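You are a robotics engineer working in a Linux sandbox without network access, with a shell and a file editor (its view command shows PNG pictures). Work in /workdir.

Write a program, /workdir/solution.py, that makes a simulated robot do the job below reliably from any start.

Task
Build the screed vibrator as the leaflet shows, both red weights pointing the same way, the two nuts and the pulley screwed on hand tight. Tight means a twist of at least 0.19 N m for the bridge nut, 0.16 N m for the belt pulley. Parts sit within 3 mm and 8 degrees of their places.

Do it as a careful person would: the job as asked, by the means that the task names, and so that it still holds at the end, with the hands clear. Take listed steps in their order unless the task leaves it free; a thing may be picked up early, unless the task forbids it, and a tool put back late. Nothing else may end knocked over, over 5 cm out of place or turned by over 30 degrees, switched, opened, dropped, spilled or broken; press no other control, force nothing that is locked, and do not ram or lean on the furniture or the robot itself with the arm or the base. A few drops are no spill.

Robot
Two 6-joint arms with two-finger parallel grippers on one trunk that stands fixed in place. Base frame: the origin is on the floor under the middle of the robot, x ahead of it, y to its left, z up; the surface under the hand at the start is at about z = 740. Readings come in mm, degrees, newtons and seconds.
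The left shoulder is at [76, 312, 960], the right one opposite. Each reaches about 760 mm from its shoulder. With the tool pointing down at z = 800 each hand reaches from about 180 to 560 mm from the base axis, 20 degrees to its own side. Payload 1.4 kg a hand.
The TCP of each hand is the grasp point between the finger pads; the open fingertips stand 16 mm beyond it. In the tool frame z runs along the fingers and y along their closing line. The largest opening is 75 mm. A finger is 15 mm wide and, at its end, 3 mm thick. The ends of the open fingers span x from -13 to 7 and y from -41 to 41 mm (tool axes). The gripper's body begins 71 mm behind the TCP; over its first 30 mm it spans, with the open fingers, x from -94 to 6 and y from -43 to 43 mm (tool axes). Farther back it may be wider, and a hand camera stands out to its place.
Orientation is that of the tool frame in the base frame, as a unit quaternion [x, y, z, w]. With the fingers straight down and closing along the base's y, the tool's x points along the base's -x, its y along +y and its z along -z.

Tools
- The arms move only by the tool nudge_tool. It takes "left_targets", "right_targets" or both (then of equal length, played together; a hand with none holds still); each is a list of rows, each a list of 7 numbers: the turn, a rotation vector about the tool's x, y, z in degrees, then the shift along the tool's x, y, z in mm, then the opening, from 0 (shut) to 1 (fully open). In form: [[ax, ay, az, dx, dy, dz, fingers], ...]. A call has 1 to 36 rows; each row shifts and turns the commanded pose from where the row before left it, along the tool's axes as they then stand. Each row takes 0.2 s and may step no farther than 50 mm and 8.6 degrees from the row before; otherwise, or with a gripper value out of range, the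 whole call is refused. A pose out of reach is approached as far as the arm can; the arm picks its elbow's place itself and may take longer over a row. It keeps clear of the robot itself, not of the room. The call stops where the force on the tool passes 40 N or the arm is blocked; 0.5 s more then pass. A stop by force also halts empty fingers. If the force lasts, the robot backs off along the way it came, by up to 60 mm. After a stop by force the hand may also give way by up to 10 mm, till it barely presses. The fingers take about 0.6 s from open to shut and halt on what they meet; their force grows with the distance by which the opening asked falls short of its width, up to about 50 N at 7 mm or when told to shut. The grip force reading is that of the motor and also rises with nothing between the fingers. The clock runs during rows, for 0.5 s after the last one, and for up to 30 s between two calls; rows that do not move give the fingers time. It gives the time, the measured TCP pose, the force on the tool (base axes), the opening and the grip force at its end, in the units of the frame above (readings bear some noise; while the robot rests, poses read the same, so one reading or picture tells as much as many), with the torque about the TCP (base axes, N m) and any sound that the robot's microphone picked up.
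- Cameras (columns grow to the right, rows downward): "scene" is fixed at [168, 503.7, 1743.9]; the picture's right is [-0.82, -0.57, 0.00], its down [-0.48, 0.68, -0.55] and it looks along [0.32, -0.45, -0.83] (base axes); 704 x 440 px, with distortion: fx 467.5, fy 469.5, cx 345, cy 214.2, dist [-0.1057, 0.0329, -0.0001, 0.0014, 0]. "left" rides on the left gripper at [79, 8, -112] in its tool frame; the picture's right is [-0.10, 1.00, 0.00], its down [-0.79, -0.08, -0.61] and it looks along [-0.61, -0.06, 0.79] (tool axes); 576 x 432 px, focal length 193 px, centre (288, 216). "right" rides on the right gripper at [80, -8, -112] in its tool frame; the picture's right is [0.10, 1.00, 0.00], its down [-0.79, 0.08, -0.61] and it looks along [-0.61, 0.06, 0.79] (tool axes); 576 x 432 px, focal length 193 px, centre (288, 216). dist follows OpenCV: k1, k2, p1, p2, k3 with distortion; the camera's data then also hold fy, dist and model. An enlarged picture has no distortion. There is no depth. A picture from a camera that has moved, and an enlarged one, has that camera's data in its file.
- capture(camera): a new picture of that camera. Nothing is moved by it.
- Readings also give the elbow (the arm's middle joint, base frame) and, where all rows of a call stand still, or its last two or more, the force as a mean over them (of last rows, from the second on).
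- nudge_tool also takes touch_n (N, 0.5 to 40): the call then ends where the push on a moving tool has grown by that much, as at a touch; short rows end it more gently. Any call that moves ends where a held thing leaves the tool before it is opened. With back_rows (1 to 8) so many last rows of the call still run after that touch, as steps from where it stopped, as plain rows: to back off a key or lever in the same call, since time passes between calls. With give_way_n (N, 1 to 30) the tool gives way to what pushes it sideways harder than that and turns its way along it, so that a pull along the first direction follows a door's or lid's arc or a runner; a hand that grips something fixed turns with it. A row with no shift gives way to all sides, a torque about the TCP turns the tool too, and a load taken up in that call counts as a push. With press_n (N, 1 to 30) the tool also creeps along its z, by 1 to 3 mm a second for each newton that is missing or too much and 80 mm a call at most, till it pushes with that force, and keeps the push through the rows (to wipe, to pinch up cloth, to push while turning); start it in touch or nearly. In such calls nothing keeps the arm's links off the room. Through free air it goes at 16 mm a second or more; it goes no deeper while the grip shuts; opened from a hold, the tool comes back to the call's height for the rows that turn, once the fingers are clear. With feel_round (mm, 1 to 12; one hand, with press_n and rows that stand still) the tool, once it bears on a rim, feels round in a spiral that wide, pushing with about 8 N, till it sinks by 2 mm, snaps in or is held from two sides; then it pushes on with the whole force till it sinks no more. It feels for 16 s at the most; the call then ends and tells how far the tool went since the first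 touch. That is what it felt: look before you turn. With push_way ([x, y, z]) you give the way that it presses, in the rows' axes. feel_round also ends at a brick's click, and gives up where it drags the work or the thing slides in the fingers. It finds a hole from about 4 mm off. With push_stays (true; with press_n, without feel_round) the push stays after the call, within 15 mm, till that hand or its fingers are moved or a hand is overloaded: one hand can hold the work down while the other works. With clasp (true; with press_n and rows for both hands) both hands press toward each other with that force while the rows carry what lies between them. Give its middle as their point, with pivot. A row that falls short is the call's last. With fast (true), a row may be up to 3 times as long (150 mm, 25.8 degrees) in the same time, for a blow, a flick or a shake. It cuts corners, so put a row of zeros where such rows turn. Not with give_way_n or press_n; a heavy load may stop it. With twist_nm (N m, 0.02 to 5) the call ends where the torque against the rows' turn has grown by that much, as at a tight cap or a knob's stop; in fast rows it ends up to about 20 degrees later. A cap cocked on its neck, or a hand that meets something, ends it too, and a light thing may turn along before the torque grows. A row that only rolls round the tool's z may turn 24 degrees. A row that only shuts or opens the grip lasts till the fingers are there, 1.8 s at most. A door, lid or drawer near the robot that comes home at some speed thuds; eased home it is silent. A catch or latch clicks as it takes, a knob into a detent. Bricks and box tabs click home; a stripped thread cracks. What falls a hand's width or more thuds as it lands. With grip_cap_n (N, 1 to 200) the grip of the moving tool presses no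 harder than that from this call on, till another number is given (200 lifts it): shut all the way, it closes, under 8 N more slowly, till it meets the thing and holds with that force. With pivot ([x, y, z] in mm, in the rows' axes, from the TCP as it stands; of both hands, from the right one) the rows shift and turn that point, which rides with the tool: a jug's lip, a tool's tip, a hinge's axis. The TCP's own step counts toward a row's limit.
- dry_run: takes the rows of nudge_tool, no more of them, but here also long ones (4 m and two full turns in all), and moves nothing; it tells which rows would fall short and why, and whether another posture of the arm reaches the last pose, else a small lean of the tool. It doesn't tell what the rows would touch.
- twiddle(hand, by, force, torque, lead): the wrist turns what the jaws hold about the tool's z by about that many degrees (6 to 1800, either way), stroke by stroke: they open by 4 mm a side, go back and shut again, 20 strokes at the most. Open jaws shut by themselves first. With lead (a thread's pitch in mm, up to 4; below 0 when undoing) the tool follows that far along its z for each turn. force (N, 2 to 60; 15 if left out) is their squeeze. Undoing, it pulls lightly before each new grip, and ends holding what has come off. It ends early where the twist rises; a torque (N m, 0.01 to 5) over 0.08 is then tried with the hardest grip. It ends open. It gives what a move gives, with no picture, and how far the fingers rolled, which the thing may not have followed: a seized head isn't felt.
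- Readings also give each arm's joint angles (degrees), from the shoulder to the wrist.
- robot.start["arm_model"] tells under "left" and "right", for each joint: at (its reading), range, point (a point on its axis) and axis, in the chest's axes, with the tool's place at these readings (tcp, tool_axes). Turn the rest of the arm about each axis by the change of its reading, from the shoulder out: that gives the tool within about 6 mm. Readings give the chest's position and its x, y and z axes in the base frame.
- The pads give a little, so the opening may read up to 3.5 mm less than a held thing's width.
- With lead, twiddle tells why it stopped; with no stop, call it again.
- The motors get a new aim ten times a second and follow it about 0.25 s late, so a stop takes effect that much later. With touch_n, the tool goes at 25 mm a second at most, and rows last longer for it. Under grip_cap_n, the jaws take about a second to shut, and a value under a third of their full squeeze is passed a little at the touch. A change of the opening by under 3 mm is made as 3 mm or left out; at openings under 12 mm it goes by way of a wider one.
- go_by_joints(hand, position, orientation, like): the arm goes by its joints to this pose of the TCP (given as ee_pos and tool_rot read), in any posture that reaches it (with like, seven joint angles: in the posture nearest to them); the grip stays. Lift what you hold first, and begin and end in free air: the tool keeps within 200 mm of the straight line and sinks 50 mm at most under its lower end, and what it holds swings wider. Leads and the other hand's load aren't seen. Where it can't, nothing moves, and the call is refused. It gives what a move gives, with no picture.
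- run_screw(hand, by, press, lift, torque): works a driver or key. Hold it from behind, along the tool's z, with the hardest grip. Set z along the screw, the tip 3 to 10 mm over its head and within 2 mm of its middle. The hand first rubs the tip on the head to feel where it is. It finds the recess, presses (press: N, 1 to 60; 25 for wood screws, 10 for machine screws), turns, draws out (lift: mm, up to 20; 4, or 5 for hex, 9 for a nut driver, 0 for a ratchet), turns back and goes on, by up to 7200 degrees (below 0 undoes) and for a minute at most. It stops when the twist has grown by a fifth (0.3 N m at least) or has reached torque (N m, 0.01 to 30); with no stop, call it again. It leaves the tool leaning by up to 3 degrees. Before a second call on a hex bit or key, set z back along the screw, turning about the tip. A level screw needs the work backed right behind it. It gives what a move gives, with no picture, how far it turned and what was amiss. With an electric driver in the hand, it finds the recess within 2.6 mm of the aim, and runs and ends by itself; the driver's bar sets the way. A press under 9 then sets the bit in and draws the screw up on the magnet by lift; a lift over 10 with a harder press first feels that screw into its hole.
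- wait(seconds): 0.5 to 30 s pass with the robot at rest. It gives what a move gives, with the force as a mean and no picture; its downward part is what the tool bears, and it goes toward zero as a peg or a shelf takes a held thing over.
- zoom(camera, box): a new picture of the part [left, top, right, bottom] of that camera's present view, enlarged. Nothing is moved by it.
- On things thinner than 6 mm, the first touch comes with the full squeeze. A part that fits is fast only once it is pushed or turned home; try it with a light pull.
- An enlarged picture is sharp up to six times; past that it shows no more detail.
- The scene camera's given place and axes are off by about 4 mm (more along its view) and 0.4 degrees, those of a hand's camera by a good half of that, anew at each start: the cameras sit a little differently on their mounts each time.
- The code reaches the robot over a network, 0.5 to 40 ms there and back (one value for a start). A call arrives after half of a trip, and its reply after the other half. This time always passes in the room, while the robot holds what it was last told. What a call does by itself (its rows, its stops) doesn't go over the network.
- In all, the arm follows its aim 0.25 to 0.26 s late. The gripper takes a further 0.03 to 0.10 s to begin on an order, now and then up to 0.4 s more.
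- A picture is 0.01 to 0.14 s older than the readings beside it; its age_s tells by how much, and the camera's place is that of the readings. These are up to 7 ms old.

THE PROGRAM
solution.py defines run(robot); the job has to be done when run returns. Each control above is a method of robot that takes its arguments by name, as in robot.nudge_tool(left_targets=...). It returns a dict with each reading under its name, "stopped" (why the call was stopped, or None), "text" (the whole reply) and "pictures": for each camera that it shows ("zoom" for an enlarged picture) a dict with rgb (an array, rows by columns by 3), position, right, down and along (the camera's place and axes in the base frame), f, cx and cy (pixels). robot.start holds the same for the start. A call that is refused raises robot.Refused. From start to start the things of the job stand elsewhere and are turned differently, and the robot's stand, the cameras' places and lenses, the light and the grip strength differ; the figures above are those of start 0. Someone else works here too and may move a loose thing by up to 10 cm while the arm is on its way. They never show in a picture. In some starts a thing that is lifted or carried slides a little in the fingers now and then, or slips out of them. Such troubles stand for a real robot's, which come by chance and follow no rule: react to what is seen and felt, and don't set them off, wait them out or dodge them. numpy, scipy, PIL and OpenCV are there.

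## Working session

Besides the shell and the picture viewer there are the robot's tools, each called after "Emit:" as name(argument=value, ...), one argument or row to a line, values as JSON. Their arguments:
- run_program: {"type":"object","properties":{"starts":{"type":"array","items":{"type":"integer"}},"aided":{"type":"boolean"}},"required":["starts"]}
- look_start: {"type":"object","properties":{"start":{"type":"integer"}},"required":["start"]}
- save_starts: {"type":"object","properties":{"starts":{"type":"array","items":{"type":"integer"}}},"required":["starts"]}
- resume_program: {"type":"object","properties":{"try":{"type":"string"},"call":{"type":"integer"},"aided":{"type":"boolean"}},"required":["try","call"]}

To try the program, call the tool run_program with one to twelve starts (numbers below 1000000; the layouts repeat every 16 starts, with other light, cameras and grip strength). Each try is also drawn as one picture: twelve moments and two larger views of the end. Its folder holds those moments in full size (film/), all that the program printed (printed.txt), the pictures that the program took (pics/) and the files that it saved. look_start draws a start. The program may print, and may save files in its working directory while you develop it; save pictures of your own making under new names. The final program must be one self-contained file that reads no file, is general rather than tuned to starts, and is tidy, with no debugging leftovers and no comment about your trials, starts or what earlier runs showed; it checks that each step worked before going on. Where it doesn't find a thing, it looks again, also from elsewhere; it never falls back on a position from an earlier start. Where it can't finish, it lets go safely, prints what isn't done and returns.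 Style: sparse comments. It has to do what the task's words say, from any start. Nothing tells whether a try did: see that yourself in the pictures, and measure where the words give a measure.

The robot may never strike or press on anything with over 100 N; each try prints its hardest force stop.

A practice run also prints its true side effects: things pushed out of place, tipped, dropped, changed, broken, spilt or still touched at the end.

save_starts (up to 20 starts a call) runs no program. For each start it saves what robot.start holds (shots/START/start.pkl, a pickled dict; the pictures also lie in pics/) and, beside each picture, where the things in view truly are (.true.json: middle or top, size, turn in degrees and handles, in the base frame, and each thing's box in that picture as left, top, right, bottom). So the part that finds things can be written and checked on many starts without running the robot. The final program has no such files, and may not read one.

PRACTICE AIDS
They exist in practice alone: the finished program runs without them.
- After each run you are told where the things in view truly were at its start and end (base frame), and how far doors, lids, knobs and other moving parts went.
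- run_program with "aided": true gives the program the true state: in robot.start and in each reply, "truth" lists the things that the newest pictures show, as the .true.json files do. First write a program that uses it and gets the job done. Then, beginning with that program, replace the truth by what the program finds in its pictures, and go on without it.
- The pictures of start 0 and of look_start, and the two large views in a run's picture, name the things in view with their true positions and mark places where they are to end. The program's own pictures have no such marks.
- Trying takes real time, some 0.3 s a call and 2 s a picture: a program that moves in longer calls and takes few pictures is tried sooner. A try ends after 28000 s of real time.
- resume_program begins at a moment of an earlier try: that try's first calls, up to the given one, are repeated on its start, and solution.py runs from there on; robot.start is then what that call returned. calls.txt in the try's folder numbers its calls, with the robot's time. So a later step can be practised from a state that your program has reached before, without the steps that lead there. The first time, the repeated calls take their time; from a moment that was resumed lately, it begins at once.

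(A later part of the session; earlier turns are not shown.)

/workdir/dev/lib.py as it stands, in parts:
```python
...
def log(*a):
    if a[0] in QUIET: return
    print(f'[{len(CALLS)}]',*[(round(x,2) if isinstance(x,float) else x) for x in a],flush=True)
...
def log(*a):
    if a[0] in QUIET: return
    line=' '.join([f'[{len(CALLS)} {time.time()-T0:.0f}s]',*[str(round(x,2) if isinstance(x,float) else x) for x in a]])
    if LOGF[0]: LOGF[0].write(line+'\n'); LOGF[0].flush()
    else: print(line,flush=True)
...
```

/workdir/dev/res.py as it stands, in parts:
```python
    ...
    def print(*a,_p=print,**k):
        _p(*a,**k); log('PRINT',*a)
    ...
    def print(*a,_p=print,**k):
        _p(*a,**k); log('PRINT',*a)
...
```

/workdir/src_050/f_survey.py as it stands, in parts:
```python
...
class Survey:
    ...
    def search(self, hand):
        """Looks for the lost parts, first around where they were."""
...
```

Emit:
run_program(
  starts=[108,109,110,111,112,113,114,115,116,117,118,119],
)

```text
start 108: the program ran to its end; ended at 2228 s after 1572 calls; force stops 1, the hardest at 40 N; side effects: none; picture: runs/066_start108/film.png
truly, at the start (base frame, mm): sealed bearing middle [506.0, 362.0, 746.0], turned -54.0 degrees; vibrator shaft middle [614.0, 397.0, 791.0], turned -159.0 degrees; eccentric weight middle [301.0, -119.0, 749.0], turned 25.0 degrees; brass spacer middle [582.0, 258.0, 746.0], turned -95.0 degrees; eccentric weight middle [500.0, 88.0, 749.0], turned 53.0 degrees; sealed bearing middle [379.0, 55.0, 746.0], turned 88.0 degrees; bearing bridge middle [509.0, -227.0, 747.0], turned -4.0 degrees; bridge nut middle [372.0, 261.0, 746.0], turned 102.0 degrees; bridge nut middle [481.0, 262.0, 746.0],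 turned -149.0 degrees; belt pulley middle [549.0, -325.0, 750.0], turned -119.0 degrees
truly, at the end (base frame, mm): sealed bearing middle [520.0, -51.0, 834.0], turned -84.0 degrees; vibrator shaft middle [520.0, -51.0, 810.0], turned 155.0 degrees; eccentric weight middle [503.0, -53.0, 786.0], turned -84.0 degrees; eccentric weight middle [503.0, -52.0, 817.0], turned -85.0 degrees; sealed bearing middle [520.0, -50.0, 765.0], turned 86.0 degrees; bearing bridge middle [520.0, -50.0, 838.0], turned 89.0 degrees; bridge nut middle [520.0, 22.0, 851.0], turned 95.0 degrees; bridge nut middle [520.0, -122.0, 851.0], turned 173.0 degrees; belt pulley middle [520.0, -51.0, 860.0], turned -10.0 degrees
c0 103; c1 191; c2 258; c3 334; spacer: the spacer is not where it was
c4 440; c5 568; c6 652; c7 712; c8 1024; c9 1310; c10 1571; time 2554

start 109: the program ran to its end; ended at 2268 s after 1595 calls; force stops 0; side effects: none; picture: runs/066_start109/film.png
truly, at the start (base frame, mm): sealed bearing middle [383.0, 136.0, 746.0], turned 75.0 degrees; vibrator shaft middle [672.0, 280.0, 791.0], turned 6.0 degrees; eccentric weight middle [393.0, -275.0, 749.0], turned 27.0 degrees; brass spacer middle [597.0, 64.0, 746.0], turned 162.0 degrees; eccentric weight middle [378.0, -127.0, 749.0], turned -145.0 degrees; sealed bearing middle [437.0, 60.0, 746.0], turned 177.0 degrees; bearing bridge middle [539.0, -236.0, 747.0], turned -9.0 degrees; bridge nut middle [763.0, 328.0, 746.0], turned -158.0 degrees; bridge nut middle [587.0, 244.0, 746.0], turned -126.0 degrees; belt pulley middle [603.0, -395.0, 750.0], turned -92.0 degrees
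truly, at the end (base frame, mm): sealed bearing middle [520.0, -50.0, 765.0], turned 46.0 degrees; vibrator shaft middle [520.0, -50.0, 810.0], turned -36.0 degrees; eccentric weight middle [503.0, -48.0, 817.0], turned -96.0 degrees; brass spacer middle [519.0, -50.0, 802.0], turned 115.0 degrees; eccentric weight middle [503.0, -48.0, 786.0], turned -96.0 degrees; sealed bearing middle [520.0, -50.0, 834.0], turned 166.0 degrees; bearing bridge middle [519.0, -50.0, 838.0], turned 90.0 degrees; bridge nut middle [520.0, 22.0, 851.0], turned -138.0 degrees; bridge nut middle [520.0, -122.0, 851.0], turned 173.0 degrees; belt pulley middle [519.0, -50.0, 860.0], turned 26.0 degrees
c0 110; c1 190; c2 255; c3 331; c4 413; c5 511; c6 630; c7 706; first nut: the nut is not where it was
c8 1025; c9 1317; pulley: the pulley slipped out
c10 1594; time 2622

start 110: the program ran to its end; ended at 2300 s after 1626 calls; force stops 0; side effects: none; picture: runs/066_start110/film.png
truly, at the start (base frame, mm): sealed bearing middle [421.0, 21.0, 746.0], turned 144.0 degrees; vibrator shaft middle [456.0, 237.0, 791.0], turned -6.0 degrees; eccentric weight middle [389.0, -260.0, 749.0], turned -90.0 degrees; brass spacer middle [449.0, 82.0, 746.0], turned 83.0 degrees; eccentric weight middle [269.0, -48.0, 749.0], turned 50.0 degrees; sealed bearing middle [482.0, 367.0, 746.0], turned 10.0 degrees; bearing bridge middle [641.0, -91.0, 747.0], turned 77.0 degrees; bridge nut middle [545.0, 452.0, 746.0], turned 161.0 degrees; bridge nut middle [509.0, 259.0, 746.0], turned -17.0 degrees; belt pulley middle [523.0, -249.0, 750.0], turned 141.0 degrees; shaft block middle [600.0, 250.0, 755.0], turned -90.0 degrees
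truly, at the end (base frame, mm): sealed bearing middle [520.0, 50.0, 834.0], turned 155.0 degrees; vibrator shaft middle [520.0, 50.0, 810.0], turned -31.0 degrees; eccentric weight middle [503.0, 50.0, 786.0], turned -91.0 degrees; brass spacer middle [520.0, 50.0, 802.0], turned 89.0 degrees; eccentric weight middle [503.0, 50.0, 817.0], turned -91.0 degrees; sealed bearing middle [520.0, 50.0, 765.0], turned -20.0 degrees; bearing bridge middle [520.0, 50.0, 838.0], turned 89.0 degrees; bridge nut middle [520.0, -22.0, 851.0], turned 108.0 degrees; bridge nut middle [520.0, 122.0, 851.0], turned -148.0 degrees; belt pulley middle [520.0, 50.0, 860.0], turned -107.0 degrees
c0 109; c1 191; c2 252; c3 323; c4 389; c5 453; c6 532; bridge: the bridge slipped out
bridge: the bridge cannot be fitted as it sits in the fingers
c7 750; first nut: the nut is not where it was
c8 1071; c9 1333; c10 1625; time 2612

start 111: the program ran to its end; ended at 1926 s after 1360 calls; force stops 0; side effects: none; picture: runs/066_start111/film.png
truly, at the start (base frame, mm): sealed bearing middle [372.0, 308.0, 746.0], turned 124.0 degrees; vibrator shaft middle [486.0, 400.0, 791.0], turned -115.0 degrees; eccentric weight middle [421.0, 133.0, 749.0], turned -112.0 degrees; brass spacer middle [39.0, 542.0, 746.0], turned 30.0 degrees; eccentric weight middle [613.0, 162.0, 749.0], turned 103.0 degrees; sealed bearing middle [159.0, 460.0, 746.0], turned 136.0 degrees; bearing bridge middle [575.0, 422.0, 747.0], turned 142.0 degrees; bridge nut middle [389.0, 528.0, 746.0], turned 71.0 degrees; bridge nut middle [471.0, 535.0, 746.0], turned -152.0 degrees; belt pulley middle [687.0, 102.0, 750.0], turned 19.0 degrees; shaft block middle [283.0, 636.0, 755.0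], turned -45.0 degrees
truly, at the end (base frame, mm): sealed bearing middle [368.0, 438.0, 765.0], turned 149.0 degrees; vibrator shaft middle [368.0, 438.0, 810.0], turned -105.0 degrees; eccentric weight middle [356.0, 426.0, 786.0], turned -45.0 degrees; eccentric weight middle [356.0, 426.0, 817.0], turned -45.0 degrees; sealed bearing middle [368.0, 439.0, 834.0], turned 138.0 degrees; bearing bridge middle [368.0, 438.0, 838.0], turned 135.0 degrees; bridge nut middle [317.0, 489.0, 851.0], turned 137.0 degrees; bridge nut middle [419.0, 387.0, 851.0], turned -113.0 degrees; belt pulley middle [368.0, 438.0, 860.0], turned 75.0 degrees; shaft block middle [283.0, 636.0, 755.0], turned -45.0 degrees
c0 86; c1 159; c2 203; c3 259; c4 330; c5 432; upper bearing: the arm was stopped on its way
c6 549; c7 638; c8 853; c9 1086; c10 1359; time 2318

start 112: the program ran to its end; ended at 1960 s after 1402 calls; force stops 0; side effects: none; picture: runs/066_start112/film.png
truly, at the start (base frame, mm): sealed bearing middle [527.0, 433.0, 746.0], turned -153.0 degrees; vibrator shaft middle [502.0, 280.0, 791.0], turned -90.0 degrees; eccentric weight middle [395.0, 4.0, 749.0], turned -145.0 degrees; brass spacer middle [337.0, 166.0, 746.0], turned -17.0 degrees; eccentric weight middle [433.0, -167.0, 749.0], turned 69.0 degrees; sealed bearing middle [712.0, 381.0, 746.0], turned 69.0 degrees; bearing bridge middle [572.0, -321.0, 747.0], turned 118.0 degrees; bridge nut middle [421.0, 115.0, 746.0], turned 77.0 degrees; bridge nut middle [514.0, 329.0, 746.0], turned 152.0 degrees; belt pulley middle [401.0, -424.0, 750.0], turned -50.0 degrees
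truly, at the end (base frame, mm): sealed bearing middle [520.0, 50.0, 765.0], turned 166.0 degrees; eccentric weight middle [503.0, 49.0, 786.0], turned -87.0 degrees; brass spacer middle [520.0, 50.0, 802.0], turned 14.0 degrees; eccentric weight middle [503.0, 49.0, 817.0], turned -87.0 degrees; sealed bearing middle [520.0, 50.0, 834.0], turned 48.0 degrees; bearing bridge middle [520.0, 50.0, 838.0], turned -91.0 degrees; bridge nut middle [520.0, -22.0, 851.0], turned 115.0 degrees; bridge nut middle [520.0, 122.0, 851.0], turned 150.0 degrees; belt pulley middle [520.0, 50.0, 860.0], turned 93.0 degrees
c0 103; lower bearing: the bearing is not where it was
c1 201; c2 253; c3 320; c4 382; c5 479; c6 600; c7 662; c8 900; c9 1128; c10 1401; time 2204

start 113: the program ran to its end; ended at 2698 s after 2015 calls; force stops 1, the hardest at 40 N; side effects: none; picture: runs/066_start113/film.png
truly, at the start (base frame, mm): sealed bearing middle [368.0, -189.0, 746.0], turned -147.0 degrees; vibrator shaft middle [500.0, 295.0, 791.0], turned -40.0 degrees; eccentric weight middle [468.0, -70.0, 749.0], turned -127.0 degrees; brass spacer middle [692.0, -26.0, 746.0], turned 28.0 degrees; eccentric weight middle [542.0, -315.0, 749.0], turned 58.0 degrees; sealed bearing middle [544.0, 69.0, 746.0], turned -29.0 degrees; bearing bridge middle [580.0, -544.0, 747.0], turned -155.0 degrees; bridge nut middle [559.0, 395.0, 746.0], turned 64.0 degrees; bridge nut middle [502.0, 338.0, 746.0], turned 79.0 degrees; belt pulley middle [421.0, -316.0, 750.0], turned -79.0 degrees
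truly, at the end (base frame, mm): sealed bearing middle [570.0, -100.0, 765.0], turned -136.0 degrees; vibrator shaft middle [570.0, -100.0, 810.0], turned -148.0 degrees; eccentric weight middle [553.0, -101.0, 786.0], turned -88.0 degrees; brass spacer middle [570.0, -100.0, 802.0], turned -4.0 degrees; eccentric weight middle [553.0, -101.0, 817.0], turned -88.0 degrees; sealed bearing middle [570.0, -101.0, 834.0], turned -38.0 degrees; bearing bridge middle [570.0, -100.0, 838.0], turned -90.0 degrees; bridge nut middle [570.0, -28.0, 851.0], turned -26.0 degrees; bridge nut middle [570.0, -172.0, 851.0], turned 34.0 degrees; belt pulley middle [570.0, -100.0, 860.0], turned 5.0 degrees
c0 101; c1 160; c2 304; c3 367; c4 507; c5 625; c6 724; c7 806; c8 1103; c9 1646; pulley: the pulley cannot be fitted as it sits in the fingers
c10 2014; time 2983

start 114: the program ran to its end; ended at 2619 s after 1982 calls; force stops 0; side effects: none; picture: runs/066_start114/film.png
truly, at the start (base frame, mm): sealed bearing middle [487.0, 550.0, 746.0], turned -97.0 degrees; vibrator shaft middle [565.0, 128.0, 791.0], turned 2.0 degrees; eccentric weight middle [603.0, -108.0, 749.0], turned 167.0 degrees; brass spacer middle [416.0, 344.0, 746.0], turned 23.0 degrees; eccentric weight middle [437.0, -261.0, 749.0], turned 49.0 degrees; sealed bearing middle [271.0, 606.0, 746.0], turned -95.0 degrees; bearing bridge middle [663.0, 105.0, 747.0], turned 103.0 degrees; bridge nut middle [618.0, 530.0, 746.0], turned -159.0 degrees; bridge nut middle [355.0, 538.0, 746.0], turned 149.0 degrees; belt pulley middle [458.0, 79.0, 750.0], turned 42.0 degrees; shaft block middle [600.0, 450.0, 755.0], turned -90.0 degrees
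truly, at the end (base frame, mm): sealed bearing middle [534.0, 250.0, 772.0], turned -62.0 degrees; vibrator shaft middle [379.0, 254.0, 791.0], turned 91.0 degrees; eccentric weight middle [368.0, 253.0, 775.0], turned -91.0 degrees; brass spacer middle [384.0, 254.0, 791.0], turned 90.0 degrees; eccentric weight middle [403.0, 253.0, 775.0], turned -89.0 degrees; sealed bearing middle [424.0, 254.0, 792.0], turned -92.0 degrees; bearing bridge middle [663.0, 105.0, 747.0], turned 103.0 degrees; bridge nut middle [618.0, 530.0, 746.0], turned -159.0 degrees; bridge nut middle [355.0, 538.0, 746.0], turned 149.0 degrees; belt pulley middle [458.0, 79.0, 750.0], turned 42.0 degrees
c0 102; c1 182; c2 247; lower weight: the weight is not where it was
c3 406; c4 479; c5 616; upper bearing: the upper bearing is not seen at its place
upper bearing: the upper bearing is not seen at its place
upper bearing: not found: bearing
upper bearing: not found: bearing
upper bearing: the bearing is not where it was
upper bearing: not found: bearing
upper bearing: the bearing is not where it was
upper bearing: not found: bearing
upper bearing: not found: bearing
upper bearing: the bearing is not where it was
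GAVE UP the upper bearing could not be fitted
time 2686

start 115: the program ran to its end; ended at 2441 s after 1756 calls; force stops 0; side effects: none; picture: runs/066_start115/film.png
truly, at the start (base frame, mm): sealed bearing middle [508.0, 151.0, 746.0], turned 152.0 degrees; vibrator shaft middle [444.0, -145.0, 791.0], turned 0.0 degrees; eccentric weight middle [563.0, -239.0, 749.0], turned -17.0 degrees; brass spacer middle [396.0, 86.0, 746.0], turned -98.0 degrees; eccentric weight middle [471.0, -343.0, 749.0], turned 119.0 degrees; sealed bearing middle [634.0, -69.0, 746.0], turned -128.0 degrees; bearing bridge middle [452.0, -513.0, 747.0], turned 145.0 degrees; bridge nut middle [560.0, 295.0, 746.0], turned 90.0 degrees; bridge nut middle [729.0, 232.0, 746.0], turned 111.0 degrees; belt pulley middle [373.0, -131.0, 750.0], turned -176.0 degrees
truly, at the end (base frame, mm): sealed bearing middle [520.0, -100.0, 834.0], turned 117.0 degrees; vibrator shaft middle [520.0, -100.0, 810.0], turned 27.0 degrees; eccentric weight middle [503.0, -100.0, 786.0], turned -93.0 degrees; brass spacer middle [519.0, -100.0, 802.0], turned -144.0 degrees; eccentric weight middle [503.0, -100.0, 817.0], turned -93.0 degrees; sealed bearing middle [520.0, -100.0, 765.0], turned -128.0 degrees; bearing bridge middle [520.0, -100.0, 838.0], turned -90.0 degrees; bridge nut middle [520.0, -172.0, 851.0], turned 70.0 degrees; bridge nut middle [520.0, -28.0, 851.0], turned 54.0 degrees; belt pulley middle [520.0, -100.0, 860.0], turned -108.0 degrees
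c0 105; c1 236; c2 301; c3 391; c4 483; upper weight: the weight slipped out
c5 589; upper bearing: the bearing is not where it was
c6 721; c7 836; c8 1157; c9 1482; c10 1755; time 2794

start 116: the program ran to its end; ended at 2221 s after 1608 calls; force stops 0; side effects: none; picture: runs/066_start116/film.png
truly, at the start (base frame, mm): sealed bearing middle [497.0, 176.0, 746.0], turned -120.0 degrees; vibrator shaft middle [681.0, 179.0, 791.0], turned 63.0 degrees; eccentric weight middle [394.0, 1.0, 749.0], turned 71.0 degrees; brass spacer middle [462.0, 392.0, 746.0], turned 53.0 degrees; eccentric weight middle [657.0, -5.0, 749.0], turned -47.0 degrees; sealed bearing middle [597.0, 382.0, 746.0], turned -3.0 degrees; bearing bridge middle [560.0, -299.0, 747.0], turned 142.0 degrees; bridge nut middle [419.0, 145.0, 746.0], turned -128.0 degrees; bridge nut middle [367.0, 271.0, 746.0], turned 77.0 degrees; belt pulley middle [475.0, -94.0, 750.0], turned 122.0 degrees; shaft block middle [600.0, 250.0, 755.0], turned -90.0 degrees
truly, at the end (base frame, mm): sealed bearing middle [520.0, 50.0, 834.0], turned -67.0 degrees; vibrator shaft middle [520.0, 50.0, 810.0], turned 31.0 degrees; eccentric weight middle [503.0, 50.0, 817.0], turned -89.0 degrees; brass spacer middle [520.0, 50.0, 802.0], turned 44.0 degrees; eccentric weight middle [503.0, 50.0, 786.0], turned -89.0 degrees; bearing bridge middle [520.0, 50.0, 838.0], turned -90.0 degrees; bridge nut middle [520.0, -22.0, 851.0], turned -126.0 degrees; bridge nut middle [520.0, 122.0, 851.0], turned 93.0 degrees; belt pulley middle [520.0, 50.0, 860.0], turned 180.0 degrees
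c0 103; c1 187; c2 300; lower weight: the weight is not where it was
c3 514; c4 598; c5 719; c6 813; c7 882; c8 1127; c9 1359; c10 1607; time 2489

start 117: the program ran to its end; ended at 2252 s after 1667 calls; force stops 0; side effects: none; picture: runs/066_start117/film.png
truly, at the start (base frame, mm): sealed bearing middle [326.0, 330.0, 746.0], turned -138.0 degrees; vibrator shaft middle [141.0, 747.0, 791.0], turned -59.0 degrees; eccentric weight middle [293.0, 258.0, 749.0], turned 128.0 degrees; brass spacer middle [267.0, 662.0, 746.0], turned 33.0 degrees; eccentric weight middle [503.0, 183.0, 749.0], turned 156.0 degrees; sealed bearing middle [283.0, 842.0, 746.0], turned 149.0 degrees; bearing bridge middle [527.0, 394.0, 747.0], turned 129.0 degrees; bridge nut middle [71.0, 790.0, 746.0], turned 21.0 degrees; bridge nut middle [279.0, 423.0, 746.0], turned 69.0 degrees; belt pulley middle [707.0, 101.0, 750.0], turned 147.0 degrees; shaft block middle [318.0, 601.0, 755.0], turned -45.0 degrees
truly, at the end (base frame, mm): vibrator shaft middle [403.0, 403.0, 810.0], turned -102.0 degrees; eccentric weight middle [392.0, 390.0, 817.0], turned -42.0 degrees; brass spacer middle [403.0, 403.0, 802.0], turned 37.0 degrees; eccentric weight middle [392.0, 391.0, 786.0], turned -42.0 degrees; sealed bearing middle [403.0, 403.0, 834.0], turned 69.0 degrees; bearing bridge middle [403.0, 403.0, 838.0], turned 135.0 degrees; bridge nut middle [454.0, 352.0, 851.0], turned -54.0 degrees; bridge nut middle [352.0, 454.0, 851.0], turned 10.0 degrees; belt pulley middle [403.0, 403.0, 860.0], turned -153.0 degrees; shaft block middle [318.0, 601.0, 755.0], turned -45.0 degrees
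c0 123; lower bearing: the bearing is not where it was
c1 212; c2 284; c3 371; c4 434; c5 533; upper bearing: the bearing is not where it was
upper bearing: the bearing is not where it was
upper bearing: the bearing is not where it was
c6 691; c7 848; c8 1076; second nut: the fingers did not get around the nut
second nut: there is no room to take the nut
c9 1363; c10 1666; time 2687

start 118: the program ran to its end; ended at 2275 s after 1611 calls; force stops 0; side effects: none; picture: runs/066_start118/film.png
truly, at the start (base frame, mm): sealed bearing middle [368.0, 191.0, 746.0], turned 134.0 degrees; vibrator shaft middle [420.0, -145.0, 752.0], turned 179.0 degrees; eccentric weight middle [382.0, -125.0, 749.0], turned -11.0 degrees; brass spacer middle [368.0, -1.0, 746.0], turned 115.0 degrees; eccentric weight middle [472.0, -258.0, 749.0], turned -173.0 degrees; sealed bearing middle [450.0, 312.0, 746.0], turned 25.0 degrees; bearing bridge middle [671.0, -362.0, 747.0], turned 124.0 degrees; bridge nut middle [528.0, 19.0, 746.0], turned 22.0 degrees; bridge nut middle [458.0, 151.0, 746.0], turned -154.0 degrees; belt pulley middle [418.0, -514.0, 750.0], turned 7.0 degrees
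truly, at the end (base frame, mm): sealed bearing middle [520.0, -100.0, 765.0], turned 94.0 degrees; vibrator shaft middle [520.0, -101.0, 810.0], turned -93.0 degrees; eccentric weight middle [503.0, -100.0, 786.0], turned -93.0 degrees; brass spacer middle [520.0, -100.0, 802.0], turned 68.0 degrees; eccentric weight middle [503.0, -100.0, 817.0], turned -93.0 degrees; sealed bearing middle [520.0, -101.0, 834.0], turned -13.0 degrees; bearing bridge middle [519.0, -100.0, 838.0], turned -90.0 degrees; bridge nut middle [520.0, -28.0, 851.0], turned -66.0 degrees; bridge nut middle [520.0, -172.0, 851.0], turned -121.0 degrees; belt pulley middle [519.0, -100.0, 860.0], turned 119.0 degrees
c0 140; c1 216; c2 340; lower weight: the weight slipped out
c3 465; c4 535; c5 607; c6 699; c7 838; c8 1061; second nut: the nut slipped out
c9 1376; c10 1610; time 2630

start 119: the program ran to its end; ended at 2100 s after 1472 calls; force stops 0; side effects: none; picture: runs/066_start119/film.png
truly, at the start (base frame, mm): sealed bearing middle [417.0, 105.0, 746.0], turned 115.0 degrees; vibrator shaft middle [407.0, 263.0, 791.0], turned -14.0 degrees; eccentric weight middle [327.0, -126.0, 749.0], turned -85.0 degrees; brass spacer middle [502.0, 175.0, 746.0], turned 72.0 degrees; eccentric weight middle [524.0, -93.0, 749.0], turned 103.0 degrees; sealed bearing middle [546.0, 501.0, 746.0], turned -139.0 degrees; bearing bridge middle [684.0, -259.0, 747.0], turned 1.0 degrees; bridge nut middle [490.0, 281.0, 746.0], turned -122.0 degrees; bridge nut middle [398.0, 334.0, 746.0], turned -160.0 degrees; belt pulley middle [467.0, -338.0, 750.0], turned 137.0 degrees
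truly, at the end (base frame, mm): sealed bearing middle [520.0, 50.0, 765.0], turned 124.0 degrees; vibrator shaft middle [520.0, 50.0, 810.0], turned -29.0 degrees; eccentric weight middle [503.0, 49.0, 786.0], turned -89.0 degrees; brass spacer middle [520.0, 50.0, 802.0], turned 139.0 degrees; eccentric weight middle [503.0, 49.0, 817.0], turned -89.0 degrees; sealed bearing middle [520.0, 50.0, 834.0], turned 176.0 degrees; bearing bridge middle [519.0, 50.0, 838.0], turned 90.0 degrees; bridge nut middle [520.0, 122.0, 851.0], turned -87.0 degrees; bridge nut middle [520.0, -22.0, 851.0], turned 178.0 degrees; belt pulley middle [520.0, 50.0, 860.0], turned -98.0 degrees
c0 109; c1 173; c2 216; c3 325; c4 386; upper weight: the weight is not where it was
c5 504; c6 594; c7 670; c8 966; c9 1194; c10 1471; time 2392
```

```bash
cd /workdir; grep -n "DONE\|PRINT" runs/066_start114/log.txt | head -14; awk '/DONE 4/{f=1} f{print; if(/PRINT upper bearing/) exit}' runs/066_start114/log.txt | grep -v "swinging" | cut -c1-175
```

```text
30:[102 214s] PRINT c0 102
31:[102 214s] DONE 0 survey
72:[182 318s] PRINT c1 182
73:[182 318s] DONE 1 lower bearing
98:[247 389s] PRINT c2 247
99:[247 389s] DONE 2 shaft
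117:[293 448s] PRINT lower weight: the weight is not where it was
156:[406 583s] PRINT c3 406
157:[406 583s] DONE 3 lower weight
187:[479 668s] PRINT c4 479
188:[479 668s] DONE 4 spacer
239:[616 825s] PRINT c5 616
240:[616 825s] DONE 5 upper weight
278:[706 933s] PRINT upper bearing: the upper bearing is not seen at its place
[479 668s] DONE 4 spacer
[479 668s] plan weight [ 612.66 -104.17] right move 48.99 gap 7.0 tilt 48.0 to [306.5   10.28] 0.0
[479 668s] route 175 None 3.43 load 0
[480 671s] route 0 None 2.09 load 0
[483 676s] sight weight 13 0.96 1.0 [-2.49  1.15 -3.4 ]
[495 684s] sight weight 6 0.96 1.0 [-0.4   0.49  0.15]
[519 697s] grip error [0.92 0.46 1.16] [ 0.1 -0.5  0.2]
[527 708s] held weight 0.96 0.92 [0.02 0.75 0.06] [ 0.03  0.14 -0.  ] 47.8
[527 708s] route 90 None 0.63 load 4.15
[531 715s] held weight 0.95 0.92 [0.01 0.02 0.02] [ 0.01 -0.07 -0.01] 47.8
[541 729s] put down weight [314.69  18.23 738.04] 149.79
[542 730s] plan weight [323.25  32.92] left fit 28.69 gap 7.0 tilt 22.0 to [521.96 255.22] 0.0
[542 730s] route 0 None 5.76 load 0
[543 733s] route 0 None 1.38 load 0
[546 738s] sight weight 13 0.95 1.0 [-1.32 -3.94  1.37]
[560 746s] sight weight 6 0.97 1.0 [0.59 0.82 0.04]
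[564 748s] grip error [0.24 0.53 0.71] [-0.14  0.08 -0.04]
[572 757s] held weight 0.87 0.87 [ 0.11 -0.14  0.41] [ 0.53 -0.15  0.17] 47.6
[572 757s] route 175 None 1.0 load 4.89
[575 765s] orient 0.83 0.76 [1.07 1.4  0.64] [-0.05 -0.19  0.09]
[576 766s] held weight 0.87 0.87 [ 0.06  0.06 -0.08] [-0.09 -0.16 -0.03] 47.6
[577 767s] shaft 0.7 0.52 [ 0.   -0.   -0.03] [ 0.33 -0.11  0.  ] top [-0.19 -0.55] yaw 34.72
[581 773s] orient 0.79 0.74 [-0.37 -1.84  0.03] [ 0.01 -0.01 -0.23]
[581 773s] aim [-0.12 -2.19 -0.04] [-0.17  0.11 -0.49]
[584 777s] orient 0.78 0.74 [ 0.06  0.2  -0.01] [ 0.   -0.03  0.01]
[584 777s] aim [ 0.81 -1.39  0.62] [ 0.12 -0.05 -0.08]
[587 781s] orient 0.78 0.74 [ 0.01  0.29 -0.11] [-0.01  0.04  0.05]
[587 781s] aim [-0.54  1.11 -0.58] [ 0.06 -0.01  0.19]
[590 784s] orient 0.79 0.74 [-0.03 -0.43 -0.  ] [-0.   -0.04 -0.07]
[590 784s] aim [0.63 0.   2.36] [ 0.06 -0.16  0.13]
[594 789s] orient 0.78 0.74 [-0.02  0.39  0.24] [0.04 0.   0.06]
[594 789s] aim [0.52 0.72 0.96] [ 0.1  -0.27  0.18]
[595 790s] held weight 0.87 0.87 [-0.02 -0.02 -0.02] [-0.04  0.01  0.03] 47.6
[608 815s] orient 0.78 0.6 [-1.09  0.69 -1.45] [-0.08  0.12  0.06]
[608 815s] sink upper weight 0 4 [-0.03  1.05 -1.07] [ 0.31  1.09 -0.15] [0.15 0.05 0.03]
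[614 823s] orient 0.8 0.73 [ 0.64 -0.12  0.97] [0.03 0.   0.02]
[615 824s] shaft 0.73 0.46 [ 0.   -0.   -0.03] [-0.1  -0.58  0.  ] top [-0.95  0.17] yaw 34.72
[616 825s] gauge upper weight 0.97 0.82 [0.35 1.44 0.  ] [ 3.08 -0.36 -0.1 ]
[616 825s] PRINT c5 616
[616 825s] DONE 5 upper weight
[616 826s] plan bearing [485.8 556.1] left fit 30.88 gap 7.0 tilt 22.0 to [521.28 255.1 ] 0.0
[616 826s] route 175 None 3.05 load 0
[619 829s] sight bearing 13 0.73 1.0 [-2.7   2.25  0.5 ]
[630 836s] sight bearing 6 0.6 1.0 [ 0.26 -0.63  0.55]
[650 848s] grip error [1.06 0.43 2.55] [ 0.1  -0.05 -0.05]
[655 853s] held bearing 0.68 0.93 [ 0.98  0.42 -1.19] [ 0.78 -0.58 -0.  ] 38.7
[655 853s] route 175 None 1.0 load 1.82
[658 858s] orient 0.81 0.76 [0.86 0.47 0.51] [-0.05 -0.15  0.01]
[659 859s] held bearing 0.73 0.93 [ 0.28  0.16 -0.23] [ 0.05 -0.06  0.  ] 38.7
[660 860s] shaft 0.73 0.49 [ 0. -0.  0.] [-0.15 -0.46  0.  ] top [-0.76  0.25] yaw 34.73
[663 864s] orient 0.79 0.75 [-0.56 -1.33 -0.33] [ 0.01  0.06 -0.14]
[663 864s] aim [-1.4  -1.27 -5.65] [-0.03  0.6  -0.07]
[666 867s] orient 0.81 0.75 [-0.04  0.23 -0.13] [-0.04 -0.01 -0.05]
[666 867s] aim [ 0.42 -0.09 -0.03] [ 0.01  0.11 -0.1 ]
[667 868s] held bearing 0.74 0.93 [-0.06 -0.02  0.05] [ 0.03  0.02 -0.  ] 38.7
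[674 883s] orient 0.8 0.75 [-0.58  0.36 -0.48] [0.01 0.1  0.04]
[674 883s] sink upper bearing 0 4 [ 1.64  1.57 15.99] [ 2.16  1.02 16.47] [ 0.63 -0.81  0.2 ]
[679 890s] orient 0.82 0.75 [0.72 0.48 0.66] [-0.05 -0.08  0.12]
[680 890s] shaft 0.52 0.27 [ 0. -0.  0.] [-0.15 -0.63  0.  ] top [-1.05  0.25] yaw 34.73
[681 891s] gauge upper bearing 0.72 1.0 [ 0.93  0.44 16.47] [ 0.68 -0.92  0.  ]
[681 891s] route 0 None 1.66 load 0
[684 893s] orient 0.81 0.75 [ 0.13 -0.41 -0.04] [-0.03 -0.05 -0.11]
[688 896s] orient 0.81 0.74 [ 0.19 -0.01  0.16] [-0.01 -0.05 -0.03]
[688 896s] aim [-0.21 -0.3   1.63] [-0.04 -0.82 -0.2 ]
[691 915s] press 32 [-26.04   3.17  57.26] [-6.6 -0.4 28. ]
[692 919s] press 12.8 [-23.87   2.82  63.72] [-4.  -0.3 13.3]
[693 922s] press 0 [-23.82   2.06  66.02] [-1.5  0.6  1. ]
[696 925s] orient 0.75 0.75 [-0.36  0.78  0.34] [0.02 0.03 0.04]
[697 926s] shaft 0.09 0.2 [ 0. -0.  0.] [ 1.49  0.08 -0.  ] top [ 0.12 -2.48] yaw 34.73
[698 927s] gauge upper bearing 0.04 0.71 [-3.1  -0.33 -2.04] [-0.72 16.87  0.11]
[701 930s] orient 0.76 0.75 [-0.07 -0.05 -0.01] [0.   0.02 0.  ]
[702 931s] gauge upper bearing 0.05 0.77 [-1.77  0.5  -1.84] [ 0.39 12.57 -0.04]
[706 933s] orient 0.76 0.75 [ 0.1   0.02 -0.08] [ 0.03 -0.03  0.03]
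[706 933s] PRINT upper bearing: the upper bearing is not seen at its place
```

View /workdir/runs/066_start114/film.png

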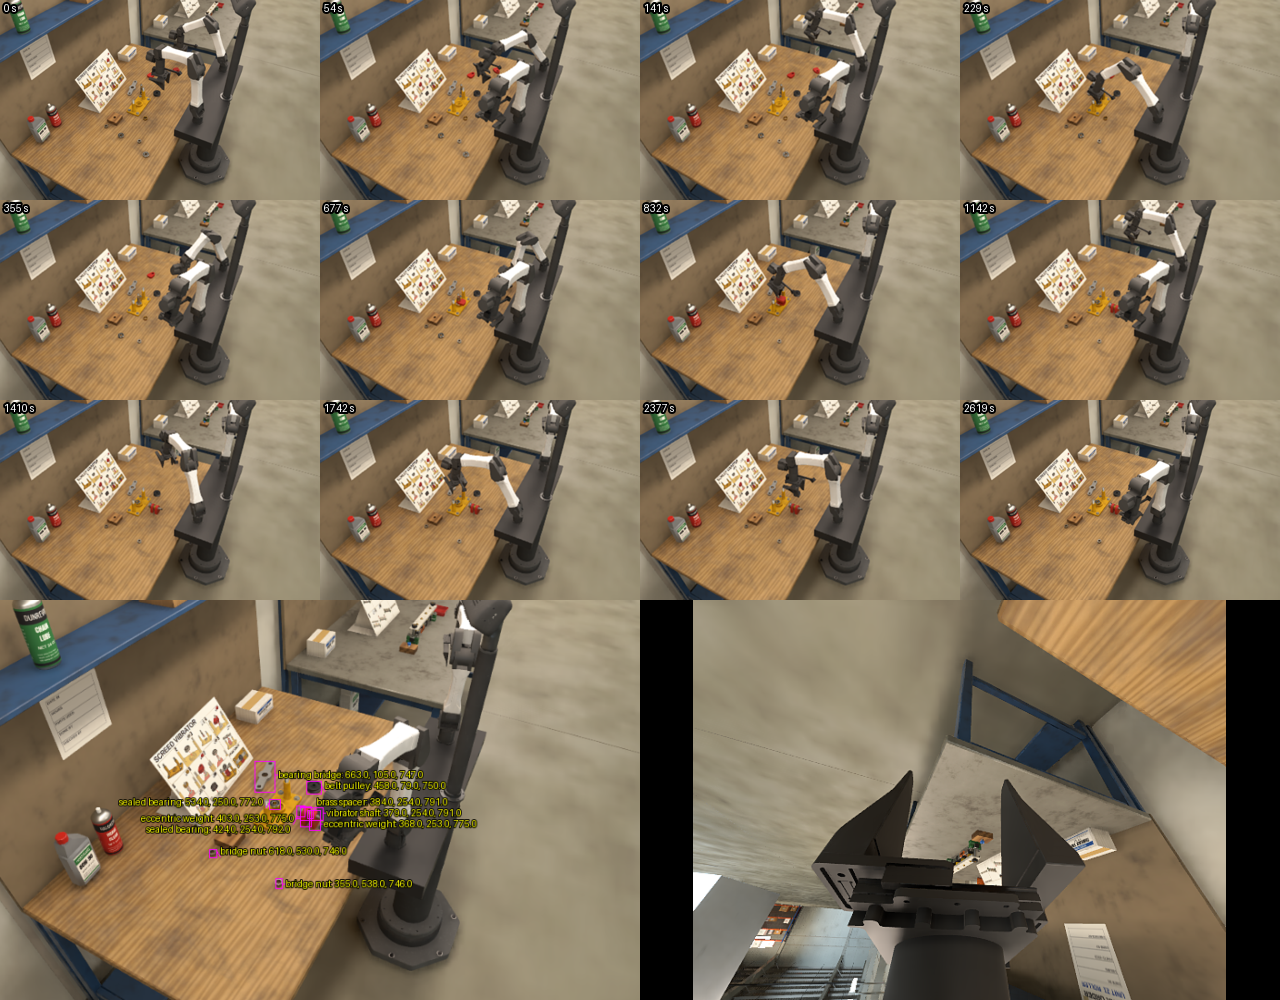

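```bash
cd /workdir && python3 - <<'E'
import glob,re
for f in sorted(glob.glob('runs/05[1346]_*/log.txt')+glob.glob('runs/066_*/log.txt')):
    L=open(f).read().split('\n'); on=False; out=[]; hand=''
    for l in L:
        if 'DONE 5' in l: on=True
        if 'DONE 6' in l: break
        if on:
            if ' shaft ' in l and 'top' in l: top=re.search(r'top (\[.*?\])',l).group(1)
            if 'gauge upper bearing' in l: g=re.sub(r'\s+',' ',l.split('bearing')[1])
            if re.search(r'press (3\d|2[5-9])',l): out.append(re.sub(r'\s+',' ',f"top{top} g{g} | {l.split('press')[1]}"))
    print(f.split('/')[1][-8:],' ;; '.join(out)[:260])
E
```

```text
_start42 top[ 5.69 -2.87] g 0.75 1.0 [ 0.11 0.01 18.42] [-0.44 0.59 0. ] | 32 [-8.34 -5.44 93.34] [ 5.8 -2.2 23.5]
_start43 top[-4.8 -2.87] g 0.71 1.0 [-0.11 -0.24 19.12] [-2.21 -2.88 0.15] | 32 [ 6.76 0.32 101.45] [-5.8 0.1 29.1] ;; top[-5.02 -2.69] g 0.65 1.0 [-0.3 0.69 16.89] [9.9 6.56 0.17] | 33 [-3.57 3.05 87.16] [-2.6 0.7 30.3]
_start44 top[-0.47 -0.01] g 0.76 1.0 [ 0.98 0.02 17.59] [ 0.08 -0.03 0. ] | 32 [ -0.32 -4.89 101.91] [-6.1 -1.3 29.9] ;; top[-0. -0.54] g 0.75 0.96 [ 0.2 -0.01 14.1 ] [-6.5 1.33 -0.07] | 33 [-7.32 -8.72 88.34] [-6.2 -0.5 31.7]
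_start45 top[-4.17 -4.38] g 0.76 0.98 [-0.98 0.5 17.08] [ 0.78 -0.98 0. ] | 32 [ 2.87 -0.08 87.54] [-4.5 -0.4 28.5]
_start46 top[-4.72 2.63] g 0.65 0.96 [-1.13 -0.37 15.94] [ 0.56 -1.61 -0. ] | 32 [-2.81 3.57 87.73] [-2.2 -2.2 30.8]
_start47 top[-2.32 1.85] g 0.74 1.0 [ 0.35 -0.02 19.18] [ 0.32 0.91 -0. ] | 32 [-1.83 4.34 94.16] [ 0. -2.4 24.8]
_start48 top[-5.96 1.89] g 0.75 1.0 [ 0.47 -0.64 19.05] [ 3.4 -4.48 0.18] | 32 [ 6.87 -0.52 101.08] [-6.2 1.5 28.8] ;; top[-5.47 3.42] g 0.69 1.0 [-1.25 0.62 17.13] [ 1.33 9.97 -0.14] | 33 [-5.16 6.46 87.64] [-5.9 0.9 30.1]
_start49 top[ 0.3 -1.1] g 0.76 1.0 [ 0.5 0.11 18.66] [ 0.3 -0.38 0. ] | 32 [-5.39 -4.33 82.6 ] [-2.2 0.1 29.9]
_start52 top[-4.12 -2.94] g 0.75 1.0 [-0.2 -0.2 18.94] [-4.65 -4.56 -0. ] | 32 [ 0.99 2.07 100.63] [-6.6 2.1 29.7] ;; top[-4.92 -2.94] g 0.77 0.98 [-0.11 0.45 14.63] [5.83 1.17 0.06] | 33 [-5.08 4.89 86.45] [-5.9 -0.2 30.3]
_start53 top[-5.3 -3.44] g 0.76 1.0 [-0.09 -0.35 18.77] [ 5.72 -1.26 -0.07] | 32 [ 1.3 1.44 106.52] [-2.4 -1.1 29.4] ;; top[-5.77 -3.17] g 0.77 0.99 [-0.14 -0.21 14.53] [-4.36 4. -0.21] | 33 [-6.95 5.95 92.19] [-0.1 -1.6 28.5]
_start54 top[ 4.83 -2.1 ] g 0.8 0.96 [-1.06 -0. 16.86] [ 0.76 -0.57 -0. ] | 32 [ -1.6 -1.05 101.04] [-2.1 1.4 30.5] ;; top[ 4.86 -2.4 ] g 0.78 0.97 [-0.03 -0.31 13.55] [-5.57 1.9 -0.1 ] | 33 [-6.95 -3.66 87.58] [-1.6 0.6 31.3]
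_start57 top[-4.76 2.8 ] g 0.75 0.98 [-0.64 0.1 17.31] [ 1.03 -3.21 -0.11] | 32 [ 0.56 -1.08 101.06] [-4.2 1.9 30.1] ;; top[-5.6 2.42] g 0.75 0.98 [-0.36 -0.8 14.99] [-6.25 3.33 0.15] | 33 [-6.87 -4.36 87.28] [-2.4 1.4 30. ]
_start72 
_start73 top[-0.93 0.03] g 0.78 1.0 [ 0.45 0.52 17.95] [ 0.17 -0.34 0. ] | 32 [ 1.6 -2.85 102.14] [-3.4 0.7 30.8] ;; top[-0.12 -0.43] g 0.71 0.99 [ 0.31 0.33 15.08] [-7.81 1.89 -0.1 ] | 33 [-5.34 -2.83 86.96] [-4.2 -0.8 30. ]
_start74 top[ 5.92 -3.04] g 0.75 1.0 [-0.01 -0.43 17.89] [ 0.69 -0.42 -0. ] | 32 [-7.93 -3.83 92.88] [ 4.3 -2.7 29.6]
_start75 top[-1.01 -0.62] g 0.67 1.0 [ 0.51 -0.75 18.12] [-0.6 -1.82 -0.03] | 32 [ 4.98 0.36 102.53] [-4.6 0.4 29.1] ;; top[0.25 0.08] g 0.51 1.0 [-0.56 1.29 17.15] [10.62 4.93 -0.04] | 33 [-5.42 5.05 88.22] [-4.6 1. 30.5]
_start76 top[-0.81 -0.12] g 0.78 1.0 [ 0.53 -0.1 18.7 ] [ 0.55 -0.26 0. ] | 32 [-5.81 -4.62 88.09] [-2.6 1.2 30.1]
_start77 top[-4.5 -4.09] g 0.78 0.98 [-0.45 0.16 16.1 ] [ 0.31 -0.17 -0. ] | 32 [-4.83 -3.05 87.46] [-3.9 -0.2 29.2]
_start78 top[-5.45 2.05] g 0.69 0.99 [-0.32 -0.26 17.5 ] [ 0.88 -5.92 0.05] | 32 [-0.37 0.94 87.81] [-1.3 -1.9 30.5]
_start79 top[-5.55 -3.4 ] g 0.68 1.0 [ 0.36 -0.27 18.21] [ 2.52 -3.93 0.13] | 32 [ 3.14 -0.48 105.98] [-2.4 -1.1 26.3] ;; top[-5.35 -3.06] g 0.75 0.99 [-0.66 -0.02 15.25] [-0.05 6.84 -0.36] | 33 [-6.16 5.42 92.09] [-2.4 -3.5 27.6]
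_start80 top[-6.84 2.05] g 0.74 1.0 [ 0. -0.01 18.47] [ 3.37 -4.21 -0.04] | 32 [ 1.16 2.22 100.19] [-3.2 -0.5 29.4] ;; top[-5.48 2.6 ] g 0.79 0.99 [-0.44 0.27 15.09] [1.35 6.73 0.28] | 33 [-6.38 5.94 86.54] [-4.4 0. 29.9]
_start81 top[ 0.41 -0.85] g 0.73 1.0 [ 0.89 0.51 18.19] [-0.09 -0.21 -0. ] | 32 [-4.98 -3.12 82.43] [-3.4 1.2 29.7]
_start82 top[-5.68 2.48] g 0.79 1.0 [-0.31 -0.33 19.02] [ 2.17 -2.89 -0.15] | 32 [ -0.58 2.79 103.61] [-4.9 0.2 28. ] ;; top[-5.68 2.74] g 0.76 0.99 [-0.6 -0.3 15.2] [-4.61 5.67 -0.06] | 33 [-8.47 2.25 88.66] [-5.2 -0.3 29.7]
_start83 top[-7.77 2.99] g 0.62 0.95 [-0.54 0.1 16.46] [0.29 0.38 0. ] | 32 [-3.07 -3.57 85.68] [-1.8 0.4 29.7]
_start84 top[-4.11 -4.13] g 0.69 1.0 [ 0.03 0.55 18.71] [-4.27 -3.43 0.18] | 32 [ 1.86 2.47 100.41] [-6.5 0.7 29.9] ;; top[-4.59 -2.96] g 0.73 0.98 [ 0.2 0.35 14.23] [ 5.85 -0.19 -0.32] | 33 [-5.87 6.92 86.71] [-1.8 0. 30.7]
_start85 top[-0.51 -0.03] g 0.79 1.0 [ 0.6 0.4 16.74] [ 0.15 0.32 -0. ] | 32 [-2.66 5.69 92.46] [-4.2 -2.4 29.1]
_start86 top[-4.48 -3.51] g 0.74 0.95 [-0.06 -0.08 15.6 ] [ 1.09 -3.19 0.06] | 32 [ 0.81 -1.22 100.88] [-7.8 -0.5 30.7] ;; top[-4.84 -2.81] g 0.76 0.97 [-0.07 -0.44 13.14] [-4.67 1.95 -0.1 ] | 33 [-7. -3.78 88.12] [-2.5 0.8 31.3]
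_start87 top[-1.87 1.7 ] g 0.73 1.0 [ 0.05 -0. 18.4 ] [-0.01 -0.16 0. ] | 32 [-3.45 3.1 87.29] [-3.3 -1.3 30.9]
_start88 top[-3.85 -4.11] g 0.75 0.98 [-0.47 0.29 17.81] [-1.12 -5.92 -0.06] | 32 [-1.72 5.98 86.74] [-5.1 0.8 30.2]
_start89 top[-4.41 1.73] g 0.68 0.95 [-0.23 0.55 15.7 ] [ 0.22 -1.85 0. ] | 32 [ 1.62 -1.56 99.13] [-6.8 -3.2 28.3] ;; top[-5.96 1.34] g 0.77 0.97 [-0.63 -0.14 13.25] [-0.73 4.7 0.04] | 33 [-7.89 -4.46 86.82] [-5.4 -0.1 30.3]
_start90 top[ 4.99 -2.81] g 0.73 1.0 [ 0.16 -0.5 18.86] [ 1.12 -0.27 0. ] | 32 [-9.02 -5.11 93.93] [ 4.1 -2.8 24.2]
_start91 top[-5.2 -3.41] g 0.72 1.0 [-0.15 0.39 19.62] [-2.51 -4.65 -0.13] | 32 [ 4.33 -1.16 101.91] [-3.1 -0.3 28.9] ;; top[-4.88 -3.16] g 0.7 1.0 [-0.06 0.48 16.25] [ 8.05 5.62 -0.13] | 33 [ 0.19 2.56 101.5 ] [-6.8 1.1 29.9] ;; top[-4.91 -3.11] g 0.74 0.98 [-0.21 0.6
_start92 top[-0.94 0.07] g 0.7 1.0 [ 0.38 0.18 19.32] [ 0.25 -0.49 0. ] | 32 [-5.89 -5.34 87.54] [-5. -0.1 30.6]
_start93 top[-4.85 -4.32] g 0.73 0.97 [-0.94 0.22 16.65] [ 0.93 -0.29 0. ] | 32 [-3.23 -4.13 88.37] [-1.7 0.4 29.1]
_start94 
_start95 top[-5.4 -3.57] g 0.73 1.0 [ 0.07 0.11 18.68] [ 4.43 4.15 -0.01] | 32 [ -0. 0.88 106.58] [-2.4 -1.3 27.4] ;; top[-5.45 -3.29] g 0.74 0.99 [-0.08 -0.49 15.18] [-6.4 0.32 -0.02] | 33 [-6.75 5.97 93.4 ] [-0.9 -0.9 24.5]
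start100 top[-1.12 0.42] g 0.7 1.0 [ 0.18 -0.96 18.67] [1.16 0.29 0. ] | 32 [-4.98 7. 86.84] [-3.5 0.9 29.6]
start101 top[-0.1 -0.35] g 0.8 1.0 [-0.06 0.93 16.78] [0.17 0.16 0. ] | 32 [-3.45 5.34 92.96] [-3. -2.7 27.9]
start102 top[ 5.36 -3.02] g 0.67 0.97 [-1.11 0.09 17.53] [ 0.2 -0.83 0. ] | 32 [-3.06 -2.84 88.88] [-2.4 0.9 29.1]
start103 top[-4.97 2.29] g 0.74 1.0 [-0.28 -0.07 19.06] [ 3.97 -2.5 -0.13] | 32 [ -0.61 1.27 101.63] [-4.7 0.6 29.9] ;; top[-5.17 2.68] g 0.82 1.0 [-0.47 0.01 15.62] [-1.38 7.16 0.07] | 33 [-5.58 4.39 86.83] [-3. 0. 29.5]
start104 top[-3.37 -4. ] g 0.66 0.98 [-0.11 -0.09 17.49] [ 1.49 -5.48 0.08] | 32 [-2.22 5.45 86.55] [-0.7 -2. 30.2]
start105 top[-6. 2.82] g 0.75 1.0 [-0.07 -0.2 19.04] [ 1.26 -5.22 0.07] | 32 [ 1.47 0.08 101.49] [-4.3 0.6 29.3] ;; top[-6.48 2.71] g 0.77 0.99 [-0.41 -0.55 15.53] [-5.64 5.69 -0. ] | 33 [-7.71 -3.65 87.51] [-5.3 0. 31.1]
start106 top[ 5.41 -2.83] g 0.74 1.0 [-0. -0.46 17.67] [ 1.08 -0.55 -0. ] | 32 [-8.4 -3.87 93.66] [ 4.9 -1.7 28.9]
start107 
_start96 top[-0.84 0.41] g 0.69 1.0 [ 0.43 -0.24 18.69] [ 0.31 -0.53 -0. ] | 32 [-1.79 3.99 87.33] [-5.6 0.6 29.6]
_start97 top[-0.24 -6.32] g 0.66 1.0 [-0.9 -0.16 19.59] [-1.4 -6.1 0.25] | 32 [ 0.48 -2.01 97.11] [-1.4 0.6 29.2] ;; top[ 0.06 -5.92] g 0.72 0.97 [-0.3 -0.16 15.2 ] [ 0.32 6.51 -0.02] | 33 [-8.1 -4.33 82.39] [-5.7 -0.4 30.4]
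_start98 top[-1.16 0.19] g 0.76 1.0 [ 0.06 -0.05 17.22] [ 0.64 -0.69 -0. ] | 32 [ -0.54 1.72 103.13] [-4.8 -0.5 30.8] ;; top[-1.18 0.24] g 0.78 0.97 [ 0.23 0.1 13.96] [-4.29 6.21 -0.1 ] | 33 [-8.14 2.35 88.72] [-2.4 -0.4 31.7]
_start99 top[-5.4 3.64] g 0.74 1.0 [ 0. -0.16 18.25] [-0.11 -5.94 -0.01] | 32 [-0.78 -0.11 85.64] [-1.9 0.6 29.7]
start108 top[-0.7 0.12] g 0.69 1.0 [ 0.09 -0.1 18.59] [ 0.33 -0.45 -0. ] | 32 [-6.18 -5.59 88.5 ] [-6.8 -1. 30.4]
start109 top[-5.63 -3.23] g 0.77 0.98 [-1.06 0.53 16.86] [ 0.02 -1.05 0. ] | 32 [ -1.63 -2.64 101.01] [-1.1 1.1 31. ] ;; top[-4.66 -3.63] g 0.76 0.97 [-0.44 -0.42 13.78] [-3.01 5.05 -0.11] | 33 [-5.7 -2.67 87.31] [-6.2 -1.8 30.4]
start110 top[-5.56 -3.58] g 0.75 0.99 [-0.28 -0.03 17.28] [ 1.98 -2.76 0.1 ] | 32 [-3.01 5.67 87.52] [-4.7 1.1 28.6]
start111 top[-5.47 -2.97] g 0.73 1.0 [ 0.35 0.11 18.43] [ 3.45 -3.77 0.18] | 32 [ 4.5 0.88 106.23] [-3.5 -3.1 28.6] ;; top[-5.46 -2.93] g 0.73 1.0 [-0.56 -0.1 15.96] [-1.18 8.31 0.06] | 33 [-5.57 4.04 92.32] [-0.4 -2.1 25.6]
start112 top[-1.36 0.44] g 0.73 1.0 [-0.46 -0.38 19.34] [ 0.25 -0.71 -0. ] | 32 [-2.37 4.57 87.61] [-2.7 0.4 30.2]
start113 top[ 0.39 -1.06] g 0.79 1.0 [ 0.54 0.05 17.34] [ 0.43 -0.3 -0. ] | 32 [-6.18 -3.4 82.12] [-2.4 0.1 29.7]
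start114 top[-1.05 0.25] g 0.72 1.0 [ 0.93 0.44 16.47] [ 0.68 -0.92 0. ] | 32 [-26.04 3.17 57.26] [-6.6 -0.4 28. ]
start115 top[-8.81 1.43] g 0.68 0.95 [-1.48 0.4 16.93] [-0.37 -1.92 0. ] | 32 [-1.39 -2.5 98.52] [-3.5 -1.5 28.6] ;; top[-4.91 2.39] g 0.75 0.97 [-0.28 -0.55 13.99] [-5.39 3.12 0.12] | 33 [-5.17 -3.43 85.08] [-2.4 1.4 30.4]
start116 top[-1.11 -0.63] g 0.68 1.0 [ 0.05 0.01 18.81] [-1.28 -0.09 0. ] | 32 [ 6.44 1.97 100.21] [-3.7 -0.3 30.3] ;; top[-0.75 0.33] g 0.72 1.0 [ 0.11 -0.05 15.61] [11.29 1.7 0.18] | 33 [-1.8 5.82 85.82] [-3.2 -0.5 31. ]
start117 top[ 0.93 -7.83] g 0.61 0.99 [ 0.18 -0.37 17.52] [4.35 2.97 0.15] | 32 [ 1.83 2.27 106.19] [ 1.2 0.8 29.2] ;; top[ 0.31 -6.71] g 0.71 0.97 [ 0.09 -0.9 14.18] [-5.17 -0.29 0.02] | 33 [-7.58 7.32 92.99] [ 0.1 -2.4 27.1]
start118 top[ 7.86 -2.91] g 0.67 0.96 [-1.1 -0.03 16.9 ] [ 0.37 -0.36 -0. ] | 32 [-2.22 -3.94 88.48] [-2.5 0.9 30.5]
start119 top[-4.87 -4.52] g 0.73 1.0 [ 0.23 -0.02 17.42] [ 4.39 -3.06 0.07] | 32 [-0.86 2.12 86.81] [-3.7 -0.5 29.2]
```

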